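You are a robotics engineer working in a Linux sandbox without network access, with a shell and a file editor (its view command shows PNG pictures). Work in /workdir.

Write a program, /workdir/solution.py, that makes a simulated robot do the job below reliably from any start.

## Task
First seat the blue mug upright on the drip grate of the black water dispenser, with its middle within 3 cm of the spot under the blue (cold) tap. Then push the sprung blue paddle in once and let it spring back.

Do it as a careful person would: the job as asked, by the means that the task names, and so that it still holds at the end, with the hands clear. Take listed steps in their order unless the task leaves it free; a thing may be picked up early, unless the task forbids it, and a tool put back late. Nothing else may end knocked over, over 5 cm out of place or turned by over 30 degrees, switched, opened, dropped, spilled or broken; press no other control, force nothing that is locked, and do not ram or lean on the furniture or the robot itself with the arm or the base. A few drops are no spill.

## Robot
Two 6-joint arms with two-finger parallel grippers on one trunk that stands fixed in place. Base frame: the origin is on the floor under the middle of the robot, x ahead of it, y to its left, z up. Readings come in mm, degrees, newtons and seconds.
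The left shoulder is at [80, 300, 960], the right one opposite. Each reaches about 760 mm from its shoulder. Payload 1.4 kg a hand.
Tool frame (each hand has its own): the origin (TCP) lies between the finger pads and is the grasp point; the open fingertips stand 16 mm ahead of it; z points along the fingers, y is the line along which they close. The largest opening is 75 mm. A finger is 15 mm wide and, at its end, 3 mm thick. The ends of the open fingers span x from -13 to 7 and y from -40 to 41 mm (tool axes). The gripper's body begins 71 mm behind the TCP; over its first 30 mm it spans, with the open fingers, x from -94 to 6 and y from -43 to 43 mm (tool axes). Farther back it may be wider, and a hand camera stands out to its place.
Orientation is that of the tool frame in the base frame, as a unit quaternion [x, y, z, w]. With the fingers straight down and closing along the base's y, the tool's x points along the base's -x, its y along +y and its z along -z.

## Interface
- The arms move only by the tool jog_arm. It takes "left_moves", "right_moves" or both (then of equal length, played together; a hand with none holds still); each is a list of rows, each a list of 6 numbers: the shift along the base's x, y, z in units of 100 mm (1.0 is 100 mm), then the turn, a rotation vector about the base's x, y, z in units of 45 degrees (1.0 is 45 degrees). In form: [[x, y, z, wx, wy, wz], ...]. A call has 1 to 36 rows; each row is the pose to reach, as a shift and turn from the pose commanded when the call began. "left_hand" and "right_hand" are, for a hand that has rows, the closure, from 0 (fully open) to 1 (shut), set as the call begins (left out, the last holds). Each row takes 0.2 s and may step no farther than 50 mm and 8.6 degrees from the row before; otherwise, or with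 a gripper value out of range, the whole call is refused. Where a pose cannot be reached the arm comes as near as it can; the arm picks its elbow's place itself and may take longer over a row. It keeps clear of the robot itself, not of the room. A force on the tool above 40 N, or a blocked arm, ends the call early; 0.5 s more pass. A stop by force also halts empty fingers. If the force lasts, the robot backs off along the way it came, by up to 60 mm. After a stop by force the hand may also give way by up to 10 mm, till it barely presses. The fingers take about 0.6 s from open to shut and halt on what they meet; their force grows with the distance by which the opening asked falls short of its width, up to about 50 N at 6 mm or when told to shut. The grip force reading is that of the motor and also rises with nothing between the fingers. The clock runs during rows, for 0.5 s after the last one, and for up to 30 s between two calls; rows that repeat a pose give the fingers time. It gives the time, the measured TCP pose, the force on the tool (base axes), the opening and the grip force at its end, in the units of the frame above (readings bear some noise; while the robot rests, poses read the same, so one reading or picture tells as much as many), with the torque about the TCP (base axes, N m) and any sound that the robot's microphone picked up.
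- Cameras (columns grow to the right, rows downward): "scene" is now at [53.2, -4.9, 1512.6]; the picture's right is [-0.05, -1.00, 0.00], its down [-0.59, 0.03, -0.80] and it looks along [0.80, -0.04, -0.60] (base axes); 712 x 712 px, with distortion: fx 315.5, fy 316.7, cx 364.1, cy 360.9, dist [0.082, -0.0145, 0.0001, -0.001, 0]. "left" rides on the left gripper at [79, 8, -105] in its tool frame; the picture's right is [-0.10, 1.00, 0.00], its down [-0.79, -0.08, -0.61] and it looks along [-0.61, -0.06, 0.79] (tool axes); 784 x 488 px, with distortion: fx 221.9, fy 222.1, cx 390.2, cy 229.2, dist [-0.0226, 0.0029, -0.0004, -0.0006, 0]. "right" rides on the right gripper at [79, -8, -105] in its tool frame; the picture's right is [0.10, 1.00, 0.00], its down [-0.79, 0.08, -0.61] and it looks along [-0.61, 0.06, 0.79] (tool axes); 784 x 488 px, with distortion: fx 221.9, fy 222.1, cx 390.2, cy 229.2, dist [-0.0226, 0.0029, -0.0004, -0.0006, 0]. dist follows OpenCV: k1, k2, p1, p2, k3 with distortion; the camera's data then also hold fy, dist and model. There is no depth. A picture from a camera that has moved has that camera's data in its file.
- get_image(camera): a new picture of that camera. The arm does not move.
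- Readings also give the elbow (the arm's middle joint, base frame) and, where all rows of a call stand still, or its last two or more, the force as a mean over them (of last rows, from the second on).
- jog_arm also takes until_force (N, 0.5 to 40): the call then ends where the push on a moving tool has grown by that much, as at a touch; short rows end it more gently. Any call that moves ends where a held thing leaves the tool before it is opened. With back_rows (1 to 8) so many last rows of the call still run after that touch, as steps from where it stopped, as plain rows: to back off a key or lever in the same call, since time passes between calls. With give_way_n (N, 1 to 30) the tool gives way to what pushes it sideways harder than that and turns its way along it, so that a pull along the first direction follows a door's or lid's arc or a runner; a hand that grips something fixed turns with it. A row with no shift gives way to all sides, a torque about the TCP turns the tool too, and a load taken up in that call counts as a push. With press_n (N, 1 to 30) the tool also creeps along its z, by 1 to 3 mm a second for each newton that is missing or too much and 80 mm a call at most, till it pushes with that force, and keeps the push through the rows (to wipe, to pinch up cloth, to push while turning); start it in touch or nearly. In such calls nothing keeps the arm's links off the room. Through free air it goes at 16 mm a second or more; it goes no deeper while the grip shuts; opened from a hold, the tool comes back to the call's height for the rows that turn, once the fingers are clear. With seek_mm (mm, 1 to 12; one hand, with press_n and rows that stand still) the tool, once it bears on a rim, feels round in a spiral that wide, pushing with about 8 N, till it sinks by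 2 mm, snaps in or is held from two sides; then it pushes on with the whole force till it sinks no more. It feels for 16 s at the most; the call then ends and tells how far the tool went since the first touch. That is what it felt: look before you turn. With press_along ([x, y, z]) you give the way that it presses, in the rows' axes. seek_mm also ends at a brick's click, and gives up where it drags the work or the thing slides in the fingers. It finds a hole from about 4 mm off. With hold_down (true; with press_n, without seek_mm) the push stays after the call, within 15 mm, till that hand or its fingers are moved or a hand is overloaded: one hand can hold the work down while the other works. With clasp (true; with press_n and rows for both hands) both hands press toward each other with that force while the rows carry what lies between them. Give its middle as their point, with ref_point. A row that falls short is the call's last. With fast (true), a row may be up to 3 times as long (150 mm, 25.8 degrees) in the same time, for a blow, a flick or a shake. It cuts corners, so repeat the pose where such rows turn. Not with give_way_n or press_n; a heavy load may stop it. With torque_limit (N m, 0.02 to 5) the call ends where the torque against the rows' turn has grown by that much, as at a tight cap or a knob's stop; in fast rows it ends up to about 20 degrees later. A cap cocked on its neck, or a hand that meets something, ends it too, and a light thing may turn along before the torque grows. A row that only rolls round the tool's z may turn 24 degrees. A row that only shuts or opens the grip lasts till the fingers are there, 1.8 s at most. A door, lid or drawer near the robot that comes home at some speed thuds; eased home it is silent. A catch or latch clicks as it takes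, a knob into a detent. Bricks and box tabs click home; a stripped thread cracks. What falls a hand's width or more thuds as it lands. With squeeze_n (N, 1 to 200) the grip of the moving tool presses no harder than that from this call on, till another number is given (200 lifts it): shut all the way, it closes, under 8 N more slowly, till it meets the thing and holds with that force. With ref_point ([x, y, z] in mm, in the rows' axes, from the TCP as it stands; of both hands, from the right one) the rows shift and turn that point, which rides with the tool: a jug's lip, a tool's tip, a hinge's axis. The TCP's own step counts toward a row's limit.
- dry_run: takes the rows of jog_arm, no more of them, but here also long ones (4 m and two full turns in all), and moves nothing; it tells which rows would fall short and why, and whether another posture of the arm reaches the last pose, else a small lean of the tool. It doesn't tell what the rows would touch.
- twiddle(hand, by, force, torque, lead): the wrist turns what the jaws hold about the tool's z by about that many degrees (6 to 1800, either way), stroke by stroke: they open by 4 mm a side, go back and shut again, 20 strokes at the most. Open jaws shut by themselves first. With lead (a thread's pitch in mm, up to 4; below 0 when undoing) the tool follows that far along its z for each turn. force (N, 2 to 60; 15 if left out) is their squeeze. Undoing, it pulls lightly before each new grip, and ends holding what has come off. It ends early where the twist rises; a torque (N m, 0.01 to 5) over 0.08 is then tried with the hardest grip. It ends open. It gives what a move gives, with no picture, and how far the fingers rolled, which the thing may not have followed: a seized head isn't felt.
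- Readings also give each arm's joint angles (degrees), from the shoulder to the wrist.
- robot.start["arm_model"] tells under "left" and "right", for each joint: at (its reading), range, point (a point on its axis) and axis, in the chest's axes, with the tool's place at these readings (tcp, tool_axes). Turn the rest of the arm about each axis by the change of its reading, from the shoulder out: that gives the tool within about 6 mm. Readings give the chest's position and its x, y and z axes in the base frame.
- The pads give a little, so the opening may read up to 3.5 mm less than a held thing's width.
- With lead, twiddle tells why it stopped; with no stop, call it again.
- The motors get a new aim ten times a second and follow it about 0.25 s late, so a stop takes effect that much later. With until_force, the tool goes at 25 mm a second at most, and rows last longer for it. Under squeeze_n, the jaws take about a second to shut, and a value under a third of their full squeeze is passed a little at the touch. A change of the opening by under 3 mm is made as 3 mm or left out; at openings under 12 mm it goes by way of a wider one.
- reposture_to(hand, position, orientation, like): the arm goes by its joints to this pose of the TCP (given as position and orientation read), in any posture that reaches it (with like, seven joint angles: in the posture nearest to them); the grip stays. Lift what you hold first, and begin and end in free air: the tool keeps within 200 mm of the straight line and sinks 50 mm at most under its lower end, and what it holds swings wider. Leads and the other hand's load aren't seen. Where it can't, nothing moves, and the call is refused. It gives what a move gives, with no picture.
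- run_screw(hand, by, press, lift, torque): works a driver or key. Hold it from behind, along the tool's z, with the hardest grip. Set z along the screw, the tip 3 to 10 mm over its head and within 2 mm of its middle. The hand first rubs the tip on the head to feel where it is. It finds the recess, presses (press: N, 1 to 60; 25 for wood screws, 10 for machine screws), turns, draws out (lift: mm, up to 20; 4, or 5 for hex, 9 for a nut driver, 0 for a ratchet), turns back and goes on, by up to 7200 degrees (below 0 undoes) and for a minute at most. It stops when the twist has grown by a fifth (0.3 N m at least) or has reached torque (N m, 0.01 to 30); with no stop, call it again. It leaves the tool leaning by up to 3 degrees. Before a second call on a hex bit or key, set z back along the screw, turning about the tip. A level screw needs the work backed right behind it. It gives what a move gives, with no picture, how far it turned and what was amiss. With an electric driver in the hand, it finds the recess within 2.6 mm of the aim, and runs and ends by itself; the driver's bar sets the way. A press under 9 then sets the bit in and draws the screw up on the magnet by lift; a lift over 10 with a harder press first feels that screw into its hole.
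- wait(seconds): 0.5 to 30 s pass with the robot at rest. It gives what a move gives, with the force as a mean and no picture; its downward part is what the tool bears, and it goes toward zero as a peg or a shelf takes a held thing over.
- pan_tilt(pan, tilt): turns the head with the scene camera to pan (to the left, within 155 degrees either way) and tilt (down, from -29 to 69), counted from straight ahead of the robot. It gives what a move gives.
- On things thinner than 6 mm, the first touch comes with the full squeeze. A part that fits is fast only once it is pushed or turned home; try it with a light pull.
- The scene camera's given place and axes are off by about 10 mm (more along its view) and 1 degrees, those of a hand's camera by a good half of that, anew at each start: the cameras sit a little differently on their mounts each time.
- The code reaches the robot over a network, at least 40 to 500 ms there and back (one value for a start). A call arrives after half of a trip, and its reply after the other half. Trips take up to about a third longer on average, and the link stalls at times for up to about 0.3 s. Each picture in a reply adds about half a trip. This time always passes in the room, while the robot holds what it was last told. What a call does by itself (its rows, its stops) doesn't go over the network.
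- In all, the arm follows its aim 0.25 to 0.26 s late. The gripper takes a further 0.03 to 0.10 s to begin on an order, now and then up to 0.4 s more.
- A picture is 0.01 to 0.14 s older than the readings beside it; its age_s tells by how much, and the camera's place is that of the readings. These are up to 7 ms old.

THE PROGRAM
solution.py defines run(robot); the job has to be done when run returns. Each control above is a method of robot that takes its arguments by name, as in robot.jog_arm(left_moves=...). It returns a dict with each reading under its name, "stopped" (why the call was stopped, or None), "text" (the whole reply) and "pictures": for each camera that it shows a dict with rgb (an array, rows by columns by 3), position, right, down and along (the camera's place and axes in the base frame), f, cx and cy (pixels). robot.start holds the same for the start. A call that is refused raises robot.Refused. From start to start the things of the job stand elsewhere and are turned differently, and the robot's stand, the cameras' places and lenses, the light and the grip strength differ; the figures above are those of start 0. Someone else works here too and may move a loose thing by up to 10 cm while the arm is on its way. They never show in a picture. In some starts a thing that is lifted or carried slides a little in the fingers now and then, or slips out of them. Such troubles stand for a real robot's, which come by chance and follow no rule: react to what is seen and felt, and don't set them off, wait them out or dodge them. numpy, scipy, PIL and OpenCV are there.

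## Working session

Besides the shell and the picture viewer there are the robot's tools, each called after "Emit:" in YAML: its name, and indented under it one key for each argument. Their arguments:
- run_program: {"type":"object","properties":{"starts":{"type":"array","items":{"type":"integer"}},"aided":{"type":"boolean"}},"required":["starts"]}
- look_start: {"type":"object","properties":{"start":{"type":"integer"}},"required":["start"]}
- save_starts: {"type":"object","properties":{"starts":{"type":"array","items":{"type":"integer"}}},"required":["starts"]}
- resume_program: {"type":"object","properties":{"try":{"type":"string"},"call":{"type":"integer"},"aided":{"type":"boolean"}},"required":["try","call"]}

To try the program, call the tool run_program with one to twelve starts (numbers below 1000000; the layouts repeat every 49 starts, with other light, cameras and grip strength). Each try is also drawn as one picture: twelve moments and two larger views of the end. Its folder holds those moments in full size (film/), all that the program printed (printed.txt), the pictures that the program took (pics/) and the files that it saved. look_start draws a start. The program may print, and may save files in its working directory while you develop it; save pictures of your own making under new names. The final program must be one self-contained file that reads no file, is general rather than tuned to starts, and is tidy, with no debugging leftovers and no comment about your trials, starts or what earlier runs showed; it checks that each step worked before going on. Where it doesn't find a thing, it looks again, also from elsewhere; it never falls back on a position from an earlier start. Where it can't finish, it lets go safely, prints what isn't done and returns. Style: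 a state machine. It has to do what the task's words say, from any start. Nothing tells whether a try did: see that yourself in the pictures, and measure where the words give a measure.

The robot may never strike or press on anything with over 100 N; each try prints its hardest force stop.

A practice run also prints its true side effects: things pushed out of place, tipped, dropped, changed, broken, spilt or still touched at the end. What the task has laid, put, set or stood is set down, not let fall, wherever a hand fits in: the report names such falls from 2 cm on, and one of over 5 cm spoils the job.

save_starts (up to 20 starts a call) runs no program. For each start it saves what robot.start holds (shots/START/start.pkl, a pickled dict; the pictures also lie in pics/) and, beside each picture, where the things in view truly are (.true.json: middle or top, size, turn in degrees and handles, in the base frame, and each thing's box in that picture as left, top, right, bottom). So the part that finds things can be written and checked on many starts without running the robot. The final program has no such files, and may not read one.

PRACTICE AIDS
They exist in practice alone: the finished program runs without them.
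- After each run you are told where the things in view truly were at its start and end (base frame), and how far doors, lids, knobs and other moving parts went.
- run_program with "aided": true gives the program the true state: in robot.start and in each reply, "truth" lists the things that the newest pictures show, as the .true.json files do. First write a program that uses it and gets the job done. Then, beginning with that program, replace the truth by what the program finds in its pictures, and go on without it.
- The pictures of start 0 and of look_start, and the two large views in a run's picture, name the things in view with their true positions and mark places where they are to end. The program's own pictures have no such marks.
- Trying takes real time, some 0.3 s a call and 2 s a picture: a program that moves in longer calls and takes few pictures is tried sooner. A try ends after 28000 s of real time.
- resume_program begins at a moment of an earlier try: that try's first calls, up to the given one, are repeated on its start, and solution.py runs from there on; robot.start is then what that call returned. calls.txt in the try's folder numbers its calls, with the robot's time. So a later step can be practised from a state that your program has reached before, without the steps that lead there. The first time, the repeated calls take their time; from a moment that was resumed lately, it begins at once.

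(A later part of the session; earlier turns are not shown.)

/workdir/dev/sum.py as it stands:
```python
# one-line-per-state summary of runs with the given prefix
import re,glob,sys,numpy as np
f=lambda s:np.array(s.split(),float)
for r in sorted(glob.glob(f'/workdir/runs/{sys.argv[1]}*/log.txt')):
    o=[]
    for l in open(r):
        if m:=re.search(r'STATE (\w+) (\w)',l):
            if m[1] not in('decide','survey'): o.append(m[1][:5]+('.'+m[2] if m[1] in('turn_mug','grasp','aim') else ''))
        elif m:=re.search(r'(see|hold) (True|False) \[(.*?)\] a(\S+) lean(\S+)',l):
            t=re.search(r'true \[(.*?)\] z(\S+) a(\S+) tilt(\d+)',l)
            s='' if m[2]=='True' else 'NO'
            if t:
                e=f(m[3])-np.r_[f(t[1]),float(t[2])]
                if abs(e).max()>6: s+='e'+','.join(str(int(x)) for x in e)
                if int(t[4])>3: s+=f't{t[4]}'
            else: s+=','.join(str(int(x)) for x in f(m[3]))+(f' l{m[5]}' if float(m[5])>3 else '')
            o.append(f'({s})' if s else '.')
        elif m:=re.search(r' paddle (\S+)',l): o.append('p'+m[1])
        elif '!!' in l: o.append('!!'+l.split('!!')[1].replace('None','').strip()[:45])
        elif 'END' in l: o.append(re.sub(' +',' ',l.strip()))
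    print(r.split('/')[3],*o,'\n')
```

Emit:
run_program:
  starts: [139,106,109,118,121,130,133,134,141,142]

```text
start 139: the program ran to its end; ended at 94 s after 56 calls; force stops 0; side effects: none; picture: runs/022_start139/film.png
truly, at the start (base frame, mm): mug middle [645.0, 76.0, 970.0], turned -83.0 degrees; cold water drip grate top [787.0, -49.0, 963.0], turned -83.0 degrees; cold water paddle middle [733.0, -56.0, 1186.0], turned to -0.0 degrees (shut 0.0, open 9.0); cup lid middle [730.0, 280.0, 934.0], turned 104.0 degrees; cup lid middle [730.0, 280.0, 943.0], turned 29.0 degrees; cup lid middle [730.0, 280.0, 952.0], turned 141.0 degrees; cup lid middle [730.0, 280.0, 960.0], turned 87.0 degrees; cup lid middle [730.0, 280.0, 969.0], turned 173.0 degrees; cup lid middle [730.0, 280.0, 978.0], turned -153.0 degrees; cup lid middle [730.0, 280.0, 987.0], turned -53.0 degrees; cup lid middle [730.0, 280.0, 996.0], turned -152.0 degrees; cup lid middle [730.0, 280.0, 1005.0], turned -127.0 degrees; cup lid middle [730.0, 280.0, 1014.0], turned 134.0 degrees; cup lid middle [730.0, 280.0, 1023.0], turned -123.0 degrees; cup lid middle [730.0, 280.0, 1032.0], turned 106.0 degrees; cup lid middle [730.0, 280.0, 1041.0], turned 177.0 degrees
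truly, at the end (base frame, mm): mug middle [765.0, -62.0, 1010.0], turned -162.0 degrees; cold water drip grate top [787.0, -49.0, 963.0], turned -83.0 degrees; cold water paddle middle [733.0, -56.0, 1186.0], turned to -0.0 degrees (shut 0.0, open 9.0)
truly, parts that move: cold water paddle turns from 0 (shut) to 9 (open) degrees: -0 at the start, -0 to 9 on the way, -0 at the end; coffee drawer slides from 0 (shut) to 360 (open) mm: 0 at the start, 0 to 0 on the way, 0 at the end; hot water paddle turns from 0 (shut) to 9 (open) degrees: -0 at the start, -0 to -0 on the way, -0 at the end; hot water safety key slides from 0 (shut) to 3 (open) mm: -0 at the start, -0 to -0 on the way, -0 at the end; carafe regular key slides from 0 (shut) to 3 (open) mm: -0 at the start, -0 to -0 on the way, -0 at the end; cup drawer slides from 0 (shut) to 360 (open) mm: 0 at the start, 0 to 0 on the way, 0 at the end; large regular key slides from 0 (shut) to 3 (open) mm: -0 at the start, -0 to -0 on the way, -0 at the end; small regular key slides from 0 (shut) to 3 (open) mm: -0 at the start, -0 to -0 on the way, -0 at the end
Done: the mug stands under the cold tap, and the paddle was pushed once.

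start 106: the program ran to its end; ended at 133 s after 81 calls; force stops 0; side effects: none; picture: runs/022_start106/film.png
truly, at the start (base frame, mm): mug middle [476.0, -254.0, 982.0], turned -88.0 degrees; cold water drip grate top [601.0, 136.0, 974.0], turned -88.0 degrees; cold water paddle middle [547.0, 134.0, 1198.0], turned to -0.0 degrees (shut 0.0, open 9.0); cup lid middle [573.0, 469.0, 1034.0], turned -128.0 degrees; cup lid middle [573.0, 469.0, 1025.0], turned 129.0 degrees; cup lid middle [573.0, 469.0, 1043.0], turned 101.0 degrees; cup lid middle [573.0, 469.0, 1016.0], turned -132.0 degrees; cup lid middle [573.0, 469.0, 1052.0], turned 173.0 degrees; cup lid middle [573.0, 469.0, 1007.0], turned -157.0 degrees; cup lid middle [573.0, 469.0, 1061.0], turned 59.0 degrees; cup lid middle [573.0, 469.0, 998.0], turned -57.0 degrees; cup lid middle [573.0, 469.0, 1070.0], turned -167.0 degrees; cup lid middle [573.0, 469.0, 990.0], turned -158.0 degrees; cup lid middle [573.0, 469.0, 1079.0], turned -171.0 degrees; cup lid middle [573.0, 469.0, 981.0], turned 169.0 degrees; cup lid middle [573.0, 469.0, 1088.0], turned -24.0 degrees
truly, at the end (base frame, mm): mug middle [588.0, 136.0, 1022.0], turned -166.0 degrees; cold water paddle middle [547.0, 134.0, 1198.0], turned to -0.0 degrees (shut 0.0, open 9.0); cup lid middle [573.0, 469.0, 1088.0], turned -24.0 degrees; cup lid middle [573.0, 469.0, 1079.0], turned -171.0 degrees; cup lid middle [573.0, 469.0, 1070.0], turned -167.0 degrees; cup lid middle [573.0, 469.0, 1061.0], turned 59.0 degrees; cup lid middle [573.0, 469.0, 1052.0], turned 173.0 degrees; cup lid middle [573.0, 469.0, 1043.0], turned 101.0 degrees; cup lid middle [573.0, 469.0, 1034.0], turned -128.0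 degrees; cup lid middle [573.0, 469.0, 1025.0], turned 129.0 degrees; cup lid middle [573.0, 469.0, 1016.0], turned -132.0 degrees; cup lid middle [573.0, 469.0, 1007.0], turned -157.0 degrees; cup lid middle [573.0, 469.0, 998.0], turned -57.0 degrees; cup lid middle [573.0, 469.0, 990.0], turned -158.0 degrees; cup lid middle [573.0, 469.0, 981.0], turned 169.0 degrees; cup lid middle [573.0, 469.0, 972.0], turned 83.0 degrees
truly, parts that move: cold water paddle turns from 0 (shut) to 9 (open) degrees: -0 at the start, -0 to 8.7 on the way, -0 at the end; hot water paddle turns from 0 (shut) to 9 (open) degrees: -0 at the start, -0 to -0 on the way, -0 at the end; coffee drawer slides from 0 (shut) to 360 (open) mm: 0 at the start, 0 to 0 on the way, 0 at the end; hot water safety key slides from 0 (shut) to 3 (open) mm: -0 at the start, -0 to -0 on the way, -0 at the end; carafe regular key slides from 0 (shut) to 3 (open) mm: -0 at the start, -0 to -0 on the way, -0 at the end; large regular key slides from 0 (shut) to 3 (open) mm: -0 at the start, -0 to -0 on the way, -0 at the end; small regular key slides from 0 (shut) to 3 (open) mm: -0 at the start, -0 to -0 on the way, -0 at the end
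Done: the mug stands under the cold tap, and the paddle was pushed once.

start 109: the program ran to its end; ended at 96 s after 66 calls; force stops 0; side effects: none; picture: runs/022_start109/film.png
truly, at the start (base frame, mm): mug middle [538.0, -132.0, 964.0], turned -88.0 degrees; cold water drip grate top [692.0, 189.0, 957.0], turned -88.0 degrees; cold water paddle middle [638.0, 187.0, 1180.0], turned to -0.0 degrees (shut 0.0, open 9.0); cup drawer middle [686.0, 361.0, 751.0], slid to 0.0 (shut 0.0, open 360.0); stirrer pot middle [705.0, -400.0, 984.0], turned -108.0 degrees; stirrer middle [702.0, -415.0, 986.0], turned 120.0 degrees; cup lid middle [660.0, 522.0, 928.0], turned 100.0 degrees; cup lid middle [660.0, 522.0, 937.0], turned 24.0 degrees; cup lid middle [660.0, 522.0, 946.0], turned 136.0 degrees; cup lid middle [660.0, 522.0, 955.0], turned 83.0 degrees; cup lid middle [660.0, 522.0, 963.0], turned 169.0 degrees; stirrer middle [708.0, -430.0, 990.0], turned 100.0 degrees; cup lid middle [660.0, 522.0, 972.0], turned -157.0 degrees; cup lid middle [660.0, 522.0, 981.0], turned -57.0 degrees; cup lid middle [660.0, 522.0, 990.0], turned -157.0 degrees; cup lid middle [660.0, 522.0, 999.0], turned -131.0 degrees
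truly, at the end (base frame, mm): mug middle [683.0, 190.0, 1004.0], turned -167.0 degrees; cold water paddle middle [638.0, 187.0, 1180.0], turned to -0.0 degrees (shut 0.0, open 9.0); cup lid middle [660.0, 522.0, 1071.0], turned -23.0 degrees; cup lid middle [660.0, 522.0, 1062.0], turned -170.0 degrees; cup lid middle [660.0, 522.0, 1053.0], turned -166.0 degrees; cup lid middle [660.0, 522.0, 1044.0], turned 60.0 degrees; cup lid middle [660.0, 522.0, 1035.0], turned 173.0 degrees; cup lid middle [660.0, 522.0, 1026.0], turned 102.0 degrees; cup lid middle [660.0, 522.0, 1017.0], turned -127.0 degrees; cup lid middle [660.0, 522.0, 1008.0], turned 130.0 degrees; cup lid middle [660.0, 522.0, 999.0], turned -131.0 degrees; cup lid middle [660.0, 522.0, 990.0], turned -157.0 degrees; cup lid middle [660.0, 522.0, 981.0], turned -57.0 degrees; cup lid middle [660.0, 522.0, 972.0], turned -157.0 degrees; cup lid middle [660.0, 522.0, 963.0], turned 169.0 degrees; cup lid middle [660.0, 522.0, 955.0], turned 83.0 degrees
truly, parts that move: cold water paddle turns from 0 (shut) to 9 (open) degrees: -0 at the start, -0 to 8.4 on the way, -0 at the end; cup drawer slides from 0 (shut) to 360 (open) mm: 0 at the start, 0 to 0 on the way, 0 at the end; hot water paddle turns from 0 (shut) to 9 (open) degrees: -0 at the start, -0 to -0 on the way, -0 at the end; hot water safety key slides from 0 (shut) to 3 (open) mm: -0 at the start, -0 to -0 on the way, -0 at the end; coffee drawer slides from 0 (shut) to 360 (open) mm: 0 at the start, 0 to 0 on the way, 0 at the end; carafe decaf key slides from 0 (shut) to 3 (open) mm: -0 at the start, -0 to -0 on the way, -0 at the end; carafe regular key slides from 0 (shut) to 3 (open) mm: -0 at the start, -0 to -0 on the way, -0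 at the end; coffee stop key slides from 0 (shut) to 3 (open) mm: -0 at the start, -0 to -0 on the way, -0 at the end
Done: the mug stands under the cold tap, and the paddle was pushed once.

start 118: the program ran to its end; ended at 105 s after 64 calls; force stops 0; side effects: none; picture: runs/022_start118/film.png
truly, at the start (base frame, mm): mug middle [610.0, -201.0, 974.0], turned -90.0 degrees; cold water drip grate top [792.0, 141.0, 967.0], turned -90.0 degrees; cold water paddle middle [738.0, 141.0, 1190.0], turned to -0.0 degrees (shut 0.0, open 9.0); cup drawer middle [793.0, 313.0, 761.0], slid to 0.0 (shut 0.0, open 360.0); cup lid middle [774.0, 475.0, 938.0], turned 98.0 degrees; cup lid middle [774.0, 475.0, 946.0], turned 22.0 degrees; stirrer pot middle [778.0, -448.0, 994.0], turned -110.0 degrees; cup lid middle [774.0, 475.0, 955.0], turned 134.0 degrees; cup lid middle [774.0, 475.0, 964.0], turned 81.0 degrees; cup lid middle [774.0, 475.0, 973.0], turned 167.0 degrees; cup lid middle [774.0, 475.0, 982.0], turned -160.0 degrees; stirrer middle [774.0, -463.0, 996.0], turned 117.0 degrees; cup lid middle [774.0, 475.0, 991.0], turned -59.0 degrees; cup lid middle [774.0, 475.0, 1000.0], turned -159.0 degrees; cup lid middle [774.0, 475.0, 1009.0], turned -134.0 degrees; cup lid middle [774.0, 475.0, 1018.0], turned 127.0 degrees
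truly, at the end (base frame, mm): mug middle [775.0, 147.0, 1014.0], turned -179.0 degrees; cold water drip grate top [792.0, 141.0, 967.0], turned -90.0 degrees; cold water paddle middle [738.0, 141.0, 1190.0], turned to -0.0 degrees (shut 0.0, open 9.0)
truly, parts that move: cold water paddle turns from 0 (shut) to 9 (open) degrees: -0 at the start, -0 to 9 on the way, -0 at the end; cup drawer slides from 0 (shut) to 360 (open) mm: 0 at the start, 0 to 0 on the way, 0 at the end; coffee drawer slides from 0 (shut) to 360 (open) mm: 0 at the start, 0 to 0 on the way, 0 at the end; hot water paddle turns from 0 (shut) to 9 (open) degrees: -0 at the start, -0 to -0 on the way, -0 at the end; hot water safety key slides from 0 (shut) to 3 (open) mm: -0 at the start, -0 to -0 on the way, -0 at the end; carafe regular key slides from 0 (shut) to 3 (open) mm: -0 at the start, -0 to -0 on the way, -0 at the end; large regular key slides from 0 (shut) to 3 (open) mm: -0 at the start, -0 to -0 on the way, -0 at the end; small regular key slides from 0 (shut) to 3 (open) mm: -0 at the start, -0 to -0 on the way, -0 at the end
Done: the mug stands under the cold tap, and the paddle was pushed once.

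start 121: the program ran to its end; ended at 83 s after 58 calls; force stops 0; side effects: none; picture: runs/022_start121/film.png
truly, at the start (base frame, mm): mug middle [521.0, -8.0, 975.0], turned -88.0 degrees; cold water drip grate top [625.0, -78.0, 967.0], turned -88.0 degrees; cold water paddle middle [571.0, -80.0, 1191.0], turned to -0.0 degrees (shut 0.0, open 9.0); cup lid middle [594.0, 255.0, 938.0], turned 100.0 degrees; cup lid middle [594.0, 255.0, 947.0], turned 24.0 degrees; cup lid middle [594.0, 255.0, 956.0], turned 136.0 degrees; cup lid middle [594.0, 255.0, 965.0], turned 83.0 degrees; cup lid middle [594.0, 255.0, 974.0], turned 169.0 degrees; cup lid middle [594.0, 255.0, 983.0], turned -158.0 degrees; cup lid middle [594.0, 255.0, 992.0], turned -57.0 degrees; cup lid middle [594.0, 255.0, 1000.0], turned -157.0 degrees; cup lid middle [594.0, 255.0, 1009.0], turned -131.0 degrees; cup lid middle [594.0, 255.0, 1018.0], turned 130.0 degrees; cup lid middle [594.0, 255.0, 1027.0], turned -128.0 degrees; cup lid middle [594.0, 255.0, 1036.0], turned 101.0 degrees; cup lid middle [594.0, 255.0, 1045.0], turned 173.0 degrees
truly, at the end (base frame, mm): mug middle [614.0, -72.0, 1015.0], turned -168.0 degrees; cold water drip grate top [625.0, -78.0, 967.0], turned -88.0 degrees; cold water paddle middle [571.0, -80.0, 1191.0], turned to -0.0 degrees (shut 0.0, open 9.0); creamer cup middle [635.0, 487.0, 1003.0], turned 120.0 degrees; creamer cup middle [634.0, 524.0, 998.0], turned 2.0 degrees; cup lid middle [594.0, 255.0, 1063.0], turned -167.0 degrees; cup lid middle [594.0, 255.0, 1072.0], turned -170.0 degrees; cup lid middle [594.0, 255.0, 1054.0], turned 60.0 degrees; cup lid middle [594.0, 255.0, 1081.0], turned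 -23.0 degrees; cup lid middle [594.0, 255.0, 1045.0], turned 173.0 degrees; cup lid middle [594.0, 255.0, 1036.0], turned 101.0 degrees; cup lid middle [594.0, 255.0, 1027.0], turned -128.0 degrees; cup lid middle [594.0, 255.0, 1018.0], turned 130.0 degrees; cup lid middle [594.0, 255.0, 1009.0], turned -131.0 degrees; cup lid middle [594.0, 255.0, 1000.0], turned -157.0 degrees; cup lid middle [594.0, 255.0, 992.0], turned -57.0 degrees
truly, parts that move: cold water paddle turns from 0 (shut) to 9 (open) degrees: -0 at the start, -0 to 9 on the way, -0 at the end; hot water paddle turns from 0 (shut) to 9 (open) degrees: -0 at the start, -0 to -0 on the way, -0 at the end; hot water safety key slides from 0 (shut) to 3 (open) mm: -0 at the start, -0 to -0 on the way, -0 at the end; cup drawer slides from 0 (shut) to 360 (open) mm: 0 at the start, 0 to 0 on the way, 0 at the end; carafe regular key slides from 0 (shut) to 3 (open) mm: -0 at the start, -0 to -0 on the way, -0 at the end; large regular key slides from 0 (shut) to 3 (open) mm: -0 at the start, -0 to -0 on the way, -0 at the end
Done: the mug stands under the cold tap, and the paddle was pushed once.

start 130: the program ran to its end; ended at 115 s after 59 calls; force stops 0; side effects: none; picture: runs/022_start130/film.png
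truly, at the start (base frame, mm): mug middle [603.0, -169.0, 982.0], turned -93.0 degrees; cold water drip grate top [770.0, 6.0, 974.0], turned -93.0 degrees; cold water paddle middle [716.0, 8.0, 1198.0], turned to -0.0 degrees (shut 0.0, open 9.0); cup lid middle [768.0, 340.0, 945.0], turned 95.0 degrees; coffee drawer middle [758.0, -265.0, 769.0], slid to 0.0 (shut 0.0, open 360.0); cup lid middle [768.0, 340.0, 954.0], turned 19.0 degrees; cup lid middle [768.0, 340.0, 963.0], turned 131.0 degrees; cup lid middle [768.0, 340.0, 972.0], turned 78.0 degrees; cup lid middle [768.0, 340.0, 981.0], turned 164.0 degrees; cup lid middle [768.0, 340.0, 990.0], turned -163.0 degrees; cup lid middle [768.0, 340.0, 999.0], turned -62.0 degrees; cup lid middle [768.0, 340.0, 1008.0], turned -162.0 degrees; cup lid middle [768.0, 340.0, 1017.0], turned -136.0 degrees; cup lid middle [768.0, 340.0, 1026.0], turned 125.0 degrees; cup lid middle [768.0, 340.0, 1034.0], turned -133.0 degrees; cup lid middle [768.0, 340.0, 1043.0], turned 96.0 degrees
truly, at the end (base frame, mm): mug middle [748.0, 17.0, 1022.0], turned 158.0 degrees; cold water drip grate top [770.0, 6.0, 974.0], turned -93.0 degrees; cold water paddle middle [716.0, 8.0, 1198.0], turned to -0.0 degrees (shut 0.0, open 9.0)
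truly, parts that move: cold water paddle turns from 0 (shut) to 9 (open) degrees: -0 at the start, -0 to 8.4 on the way, -0 at the end; coffee drawer slides from 0 (shut) to 360 (open) mm: 0 at the start, 0 to 0 on the way, 0 at the end; hot water paddle turns from 0 (shut) to 9 (open) degrees: -0 at the start, -0 to -0 on the way, -0 at the end; hot water safety key slides from 0 (shut) to 3 (open) mm: -0 at the start, -0 to -0 on the way, -0 at the end; carafe regular key slides from 0 (shut) to 3 (open) mm: -0 at the start, -0 to -0 on the way, -0 at the end; large regular key slides from 0 (shut) to 3 (open) mm: -0 at the start, -0 to -0 on the way, -0 at the end; small regular key slides from 0 (shut) to 3 (open) mm: -0 at the start, -0 to -0 on the way, -0 at the end; coffee stop key slides from 0 (shut) to 3 (open) mm: -0 at the start, -0 to -0 on the way, -0 at the end
Done: the mug stands under the cold tap, and the paddle was pushed once.

start 133: the program ran to its end; ended at 82 s after 59 calls; force stops 0; side effects: none; picture: runs/022_start133/film.png
truly, at the start (base frame, mm): mug middle [624.0, -43.0, 971.0], turned -96.0 degrees; cold water drip grate top [721.0, -76.0, 964.0], turned -96.0 degrees; cold water paddle middle [667.0, -71.0, 1187.0], turned to -0.0 degrees (shut 0.0, open 9.0); coffee drawer middle [693.0, -346.0, 758.0], slid to 0.0 (shut 0.0, open 360.0); cup lid middle [739.0, 258.0, 935.0], turned 91.0 degrees; cup lid middle [739.0, 258.0, 944.0], turned 16.0 degrees; cup lid middle [739.0, 258.0, 952.0], turned 128.0 degrees; cup lid middle [739.0, 258.0, 961.0], turned 74.0 degrees; cup lid middle [739.0, 258.0, 970.0], turned 160.0 degrees; cup lid middle [739.0, 258.0, 979.0], turned -166.0 degrees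; cup lid middle [739.0, 258.0, 988.0], turned -66.0 degrees; cup lid middle [739.0, 258.0, 997.0], turned -165.0 degrees; cup lid middle [739.0, 258.0, 1006.0], turned -140.0 degrees; cup lid middle [739.0, 258.0, 1015.0], turned 121.0 degrees; cup lid middle [739.0, 258.0, 1024.0], turned -136.0 degrees; cup lid middle [739.0, 258.0, 1033.0], turned 93.0 degrees
truly, at the end (base frame, mm): mug middle [712.0, -74.0, 1011.0], turned -177.0 degrees; cold water drip grate top [721.0, -76.0, 964.0], turned -96.0 degrees; cold water paddle middle [667.0, -71.0, 1187.0], turned to -0.0 degrees (shut 0.0, open 9.0); stirrer pot middle [645.0, -660.0, 991.0], turned -116.0 degrees; stirrer middle [640.0, -674.0, 993.0], turned 111.0 degrees; carafe decaf key middle [617.0, -516.0, 1356.0], slid to -0.0 (shut 0.0, open 3.0); stirrer middle [643.0, -691.0, 997.0], turned 92.0 degrees; coffee stop key middle [629.0, -406.0, 1364.0], slid to -0.0 (shut 0.0, open 3.0); large decaf key middle [617.0, -516.0, 1385.0], slid to -0.0 (shut 0.0, open 3.0); stirrer middle [669.0, -679.0, 997.0], turned 143.0 degrees; hot water key middle [629.0, -406.0, 1399.0], slid to -0.0 (shut 0.0, open 3.0); carafe regular key middle [641.0, -297.0, 1356.0], slid to -0.0 (shut 0.0, open 3.0)
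truly, parts that move: cold water paddle turns from 0 (shut) to 9 (open) degrees: -0 at the start, -0 to 9 on the way, -0 at the end; coffee drawer slides from 0 (shut) to 360 (open) mm: 0 at the start, 0 to 0 on the way, 0 at the end; carafe decaf key slides from 0 (shut) to 3 (open) mm: -0 at the start, -0 to -0 on the way, -0 at the end; coffee stop key slides from 0 (shut) to 3 (open) mm: -0 at the start, -0 to -0 on the way, -0 at the end; large decaf key slides from 0 (shut) to 3 (open) mm: -0 at the start, -0 to -0 on the way, -0 at the end; hot water paddle turns from 0 (shut) to 9 (open) degrees: -0 at the start, -0 to -0 on the way, -0 at the end; hot water safety key slides from 0 (shut) to 3 (open) mm: -0 at the start, -0 to -0 on the way, -0 at the end; carafe regular key slides from 0 (shut) to 3 (open) mm: -0 at the start, -0 to -0 on the way, -0 at the end
Done: the mug stands under the cold tap, and the paddle was pushed once.

start 134: the program ran to its end; ended at 108 s after 73 calls; force stops 0; side effects: none; picture: runs/022_start134/film.png
truly, at the start (base frame, mm): mug middle [558.0, 9.0, 970.0], turned -93.0 degrees; cold water drip grate top [732.0, 26.0, 963.0], turned -93.0 degrees; cold water paddle middle [678.0, 28.0, 1186.0], turned to -0.0 degrees (shut 0.0, open 9.0); cup lid middle [729.0, 360.0, 934.0], turned 95.0 degrees; cup lid middle [729.0, 360.0, 943.0], turned 19.0 degrees; cup lid middle [729.0, 360.0, 952.0], turned 132.0 degrees; cup lid middle [729.0, 360.0, 961.0], turned 78.0 degrees; cup lid middle [729.0, 360.0, 969.0], turned 164.0 degrees; cup lid middle [729.0, 360.0, 978.0], turned -162.0 degrees; cup lid middle [729.0, 360.0, 987.0], turned -62.0 degrees; coffee drawer middle [721.0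, -245.0, 757.0], slid to 0.0 (shut 0.0, open 360.0); cup lid middle [729.0, 360.0, 996.0], turned -162.0 degrees; cup lid middle [729.0, 360.0, 1005.0], turned -136.0 degrees; cup lid middle [729.0, 360.0, 1014.0], turned 125.0 degrees; cup lid middle [729.0, 360.0, 1023.0], turned -132.0 degrees; cup lid middle [729.0, 360.0, 1032.0], turned 97.0 degrees
truly, at the end (base frame, mm): mug middle [717.0, 25.0, 1010.0], turned 179.0 degrees; cold water paddle middle [678.0, 28.0, 1186.0], turned to -0.0 degrees (shut 0.0, open 9.0); stirrer pot middle [693.0, -562.0, 990.0], turned -113.0 degrees; cup lid middle [729.0, 360.0, 1077.0], turned -28.0 degrees; cup lid middle [729.0, 360.0, 1068.0], turned -175.0 degrees; cup lid middle [729.0, 360.0, 1059.0], turned -171.0 degrees; cup lid middle [729.0, 360.0, 1050.0], turned 55.0 degrees; cup lid middle [729.0, 360.0, 1041.0], turned 168.0 degrees; cup lid middle [729.0, 360.0, 1032.0], turned 97.0 degrees; stirrer middle [694.0, -592.0, 996.0], turned 95.0 degrees; cup lid middle [729.0, 360.0, 1023.0], turned -132.0 degrees; cup lid middle [729.0, 360.0, 1014.0], turned 125.0 degrees; cup lid middle [729.0, 360.0, 1005.0], turned -136.0 degrees; cup lid middle [729.0, 360.0, 996.0], turned -162.0 degrees; cup lid middle [729.0, 360.0, 987.0], turned -62.0 degrees; cup lid middle [729.0, 360.0, 978.0], turned -162.0 degrees
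truly, parts that move: cold water paddle turns from 0 (shut) to 9 (open) degrees: -0 at the start, -0 to 8.8 on the way, -0 at the end; coffee drawer slides from 0 (shut) to 360 (open) mm: 0 at the start, 0 to 0 on the way, 0 at the end; hot water paddle turns from 0 (shut) to 9 (open) degrees: -0 at the start, -0 to -0 on the way, -0 at the end; hot water safety key slides from 0 (shut) to 3 (open) mm: -0 at the start, -0 to -0 on the way, -0 at the end; carafe regular key slides from 0 (shut) to 3 (open) mm: -0 at the start, -0 to -0 on the way, -0 at the end; large regular key slides from 0 (shut) to 3 (open) mm: -0 at the start, -0 to -0 on the way, -0 at the end; coffee stop key slides from 0 (shut) to 3 (open) mm: -0 at the start, -0 to -0 on the way, -0 at the end; small regular key slides from 0 (shut) to 3 (open) mm: -0 at the start, -0 to -0 on the way, -0 at the end
Done: the mug stands under the cold tap, and the paddle was pushed once.

start 141: the program ran to its end; ended at 77 s after 57 calls; force stops 0; side effects: none; picture: runs/022_start141/film.png
truly, at the start (base frame, mm): mug middle [595.0, -231.0, 967.0], turned -96.0 degrees; cold water drip grate top [758.0, -6.0, 960.0], turned -96.0 degrees; cold water paddle middle [704.0, 0.0, 1183.0], turned to -0.0 degrees (shut 0.0, open 9.0); coffee drawer middle [731.0, -275.0, 754.0], slid to 0.0 (shut 0.0, open 360.0); cup lid middle [775.0, 328.0, 931.0], turned 92.0 degrees; cup lid middle [775.0, 328.0, 940.0], turned 16.0 degrees; cup lid middle [775.0, 328.0, 948.0], turned 128.0 degrees; cup lid middle [775.0, 328.0, 957.0], turned 75.0 degrees; cup lid middle [775.0, 328.0, 966.0], turned 161.0 degrees; cup lid middle [775.0, 328.0, 975.0], turned -166.0 degrees;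 cup lid middle [775.0, 328.0, 984.0], turned -65.0 degrees; cup lid middle [775.0, 328.0, 993.0], turned -165.0 degrees; cup lid middle [775.0, 328.0, 1002.0], turned -139.0 degrees; cup lid middle [775.0, 328.0, 1011.0], turned 122.0 degrees; cup lid middle [775.0, 328.0, 1020.0], turned -136.0 degrees; cup lid middle [775.0, 328.0, 1029.0], turned 93.0 degrees
truly, at the end (base frame, mm): mug middle [742.0, -4.0, 1007.0], turned -166.0 degrees; cold water drip grate top [758.0, -6.0, 960.0], turned -96.0 degrees; cold water paddle middle [704.0, 0.0, 1183.0], turned to -0.0 degrees (shut 0.0, open 9.0); stirrer pot middle [683.0, -590.0, 987.0], turned -116.0 degrees
truly, parts that move: cold water paddle turns from 0 (shut) to 9 (open) degrees: -0 at the start, -0 to 9 on the way, -0 at the end; coffee drawer slides from 0 (shut) to 360 (open) mm: 0 at the start, 0 to 0 on the way, 0 at the end; carafe decaf key slides from 0 (shut) to 3 (open) mm: -0 at the start, -0 to -0 on the way, -0 at the end; hot water paddle turns from 0 (shut) to 9 (open) degrees: -0 at the start, -0 to -0 on the way, -0 at the end; hot water safety key slides from 0 (shut) to 3 (open) mm: -0 at the start, -0 to -0 on the way, -0 at the end; carafe regular key slides from 0 (shut) to 3 (open) mm: -0 at the start, -0 to -0 on the way, -0 at the end; large regular key slides from 0 (shut) to 3 (open) mm: -0 at the start, -0 to -0 on the way, -0 at the end; small regular key slides from 0 (shut) to 3 (open) mm: -0 at the start, -0 to -0 on the way, -0 at the end
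Done: the mug stands under the cold tap, and the paddle was pushed once.

start 142: the program ran to its end; ended at 81 s after 58 calls; force stops 0; side effects: none; picture: runs/022_start142/film.png
truly, at the start (base frame, mm): mug middle [540.0, -129.0, 971.0], turned -90.0 degrees; cold water drip grate top [725.0, -27.0, 963.0], turned -90.0 degrees; cold water paddle middle [671.0, -27.0, 1187.0], turned to -0.0 degrees (shut 0.0, open 9.0); cup lid middle [710.0, 307.0, 934.0], turned 97.0 degrees; cup lid middle [710.0, 307.0, 943.0], turned 21.0 degrees; cup lid middle [710.0, 307.0, 952.0], turned 134.0 degrees; cup lid middle [710.0, 307.0, 961.0], turned 80.0 degrees; cup lid middle [710.0, 307.0, 970.0], turned 166.0 degrees; cup lid middle [710.0, 307.0, 979.0], turned -160.0 degrees; cup lid middle [710.0, 307.0, 987.0], turned -60.0 degrees; cup lid middle [710.0, 307.0, 996.0], turned -159.0 degrees; cup lid middle [710.0, 307.0, 1005.0], turned -134.0 degrees; cup lid middle [710.0, 307.0, 1014.0], turned 127.0 degrees; cup lid middle [710.0, 307.0, 1023.0], turned -130.0 degrees; cup lid middle [710.0, 307.0, 1032.0], turned 99.0 degrees; cup lid middle [710.0, 307.0, 1041.0], turned 170.0 degrees
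truly, at the end (base frame, mm): mug middle [716.0, -22.0, 1011.0], turned -171.0 degrees; cold water drip grate top [725.0, -27.0, 963.0], turned -90.0 degrees; cold water paddle middle [671.0, -27.0, 1187.0], turned to -0.0 degrees (shut 0.0, open 9.0); cup lid middle [710.0, 307.0, 1068.0], turned -173.0 degrees; cup lid middle [710.0, 307.0, 1059.0], turned -169.0 degrees; cup lid middle [710.0, 307.0, 1077.0], turned -26.0 degrees; cup lid middle [710.0, 307.0, 1050.0], turned 57.0 degrees; cup lid middle [710.0, 307.0, 1041.0], turned 170.0 degrees; cup lid middle [710.0, 307.0, 1032.0], turned 99.0 degrees; cup lid middle [710.0, 307.0, 1023.0], turned -130.0 degrees; cup lid middle [710.0, 307.0, 1014.0], turned 127.0 degrees; cup lid middle [710.0, 307.0, 1005.0], turned -134.0 degrees; cup lid middle [710.0, 307.0, 996.0], turned -159.0 degrees; cup lid middle [710.0, 307.0, 987.0], turned -60.0 degrees; cup lid middle [710.0, 307.0, 979.0], turned -160.0 degrees; cup lid middle [710.0, 307.0, 970.0], turned 166.0 degrees
truly, parts that move: cold water paddle turns from 0 (shut) to 9 (open) degrees: -0 at the start, -0 to 8.3 on the way, -0 at the end; coffee drawer slides from 0 (shut) to 360 (open) mm: 0 at the start, 0 to 0 on the way, 0 at the end; hot water paddle turns from 0 (shut) to 9 (open) degrees: -0 at the start, -0 to -0 on the way, -0 at the end; hot water safety key slides from 0 (shut) to 3 (open) mm: -0 at the start, -0 to -0 on the way, -0 at the end; carafe regular key slides from 0 (shut) to 3 (open) mm: -0 at the start, -0 to -0 on the way, -0 at the end; large regular key slides from 0 (shut) to 3 (open) mm: -0 at the start, -0 to -0 on the way, -0 at the end; coffee stop key slides from 0 (shut) to 3 (open) mm: -0 at the start, -0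 to -0 on the way, -0 at the end; cup drawer slides from 0 (shut) to 360 (open) mm: 0 at the start, 0 to 0 on the way, 0 at the end
Done: the mug stands under the cold tap, and the paddle was pushed once.
```

```bash
cd /workdir && python3 dev/sum.py 022
```

```text
022_start106 searc turn_.r (-138,-369,-40) (-135,-368,-40) (-127,-316,-40) grasp.r (-126,-316,-40) (-126,-316,-40) (-126,-315,-40) lift (-129,-316,-27) carry (-127,3,-27) (6,7,16) set_d (9,9,5) look_ (19,7,0) grasp.r (16,9,0) (21,8,0) (21,8,0) lift (17,8,5) carry (7,9,17) set_d (7,5,1) look_ (5,4,0) aim.r p0.0 p0.0 push p-1.1 p2.7 p6.2 !!['heard: thud'] p8.0 relea p-1.3 searc finis [132.3] END [6.4 4.9 0. ] a-168 lean0.0 cpu 12 

022_start109 searc turn_.r (-156,-355,-40) look_ (-155,-360,-40) turn_.r (-156,-357,-40) (-156,-357,-40) (-137,-287,-40) grasp.l (-137,-287,-40) (-136,-287,-40) (-137,-287,-40) lift (-138,-287,-25) carry (-123,6,-22) (5,6,20) set_d (6,6,-1) look_ (10,5,0) aim.l p0.0 p0.0 push p-0.3 p1.5 p7.4 p8.5 relea p-0.1 searc finis [95.5] END [12.2 5. 0. ] a-169 lean0.0 cpu 11 

022_start118 searc turn_.r (-179,-325,-40) (-180,-325,-40) (-168,-261,-40) grasp.l (-169,-262,-40) (-169,-262,-40) (-169,-262,-40) lift (-164,-260,-28) carry (-135,-263,-13) (-125,2,-24) (-3,7,19) set_d (5,5,5) look_ (3,3,0) aim.l p0.0 p0.0 push p-0.5 p4.2 p7.1 !!['heard: thud'] p8.4 relea p-0.7 searc finis [104.9] END [4. 6.5 0. ] a-178 lean0.0 cpu 10 

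022_start121 searc turn_.r (-100,89,-40) (-98,90,-40) (-97,138,-40) grasp.r (-96,137,-40) (-95,138,-40) (-95,138,-40) lift (-94,137,-28) carry (-129,5,-26) (5,6,19) set_d (9,7,4) look_ (8,9,0) aim.r p0.0 p0.0 push p-0.4 p2.5 p6.7 p7.8 !!['heard: thud'] p9.0 relea p-0.4 searc finis [82.3] END [10.3 8.8 0. ] a-169 lean0.0 cpu 9 

022_start130 searc turn_.r (-157,-167,-40) (-157,-166,-40) (-140,-96,-40) grasp.l (-138,-94,-40) (-139,-96,-40) (-138,-96,-40) lift (-136,-96,-29) carry (-123,8,-20) (-9,2,19) (-8,1,19) set_d (-12,2,-4) look_ (-2,0,0) aim.l p0.0 p0.0 push p-0.1 p6.2 p8.6 relea p-0.1 searc finis [113.7] END [-2.9 5. 0. ] a160 lean0.0 cpu 10 

022_start133 searc turn_.r (-97,42,-40) (-97,42,-40) (-97,104,-40) grasp.r (-96,104,-40) (-95,104,-40) (-96,103,-40) lift (-99,103,-32) carry (-128,6,-27) (6,5,18) set_d (12,6,4 l3.3) look_ (10,5,0) aim.r p0.0 p0.0 push p-0.3 p3.0 p5.9 p7.8 !!['heard: thud'] p8.8 relea p-0.4 searc finis [81.3] END [11.6 4.8 0. ] a-170 lean0.0 cpu 9 

022_start134 searc turn_.r (-118,-73,-40) look_ (-118,-70,-40) turn_.r (-118,-70,-40) (-118,-66,-40) (-120,-15,-40) turn_.l (-117,-17,-40) (-117,-18,-40) (-116,1,-40) grasp.l (-116,1,-40) (-115,1,-40) (-111,3,-40) lift (-110,5,-30) carry (-128,0,-22) (0,0,20) set_d (5,-2,5) look_ (7,-3,0) aim.l p0.0 p0.0 push p-0.1 p4.0 p7.5 !!['heard: thud'] p9.0 relea p-0.1 searc finis [107.4] END [ 6.7 -0.7 0. ] a-178 lean0.0 cpu 14 

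022_start139 searc turn_.r (-123,156,-40) (-122,156,-40) (-125,217,-40) grasp.r (-125,217,-40) (-123,218,-40) (-123,217,-40) lift (-123,218,-27) carry (-124,-4,-25) (-8,-5,16) set_d (-5,-7,3) look_ (-4,-6,0) aim.r p0.0 p0.0 push p0.3 p6.6 !!['heard: thud'] p9.3 relea p0.5 searc finis [93.7] END [-2.1 -7. 0. ] a-167 lean0.0 cpu 9 

022_start141 searc turn_.r (-139,-223,-40) (-136,-223,-40) (-131,-173,-40) grasp.r (-131,-174,-40) (-130,-174,-40) (-130,-174,-40) lift (-134,-173,-29) carry (-124,3,-22) (-4,3,17) set_d (-1,5,2) look_ (2,7,0) aim.r p0.0 p0.0 push p-0.3 p4.1 p7.0 !!['heard: thud'] p8.9 relea p-0.3 searc finis [77.1] END [5.2 6.4 0. ] a-160 lean0.0 cpu 9 

022_start142 searc turn_.r (-184,-85,-40) (-184,-85,-40) (-165,-10,-40) grasp.r (-164,-11,-40) (-164,-11,-40) (-164,-11,-40) lift (-164,-13,-28) carry (-122,7,-19) (7,6,19) set_d (9,7,4) look_ (8,9,0) aim.r p0.0 p0.0 push p-0.6 p3.2 p6.9 p8.2 relea p-0.3 searc finis [80.6] END [10.7 8.4 0. ] a-170 lean0.0 cpu 9 
```

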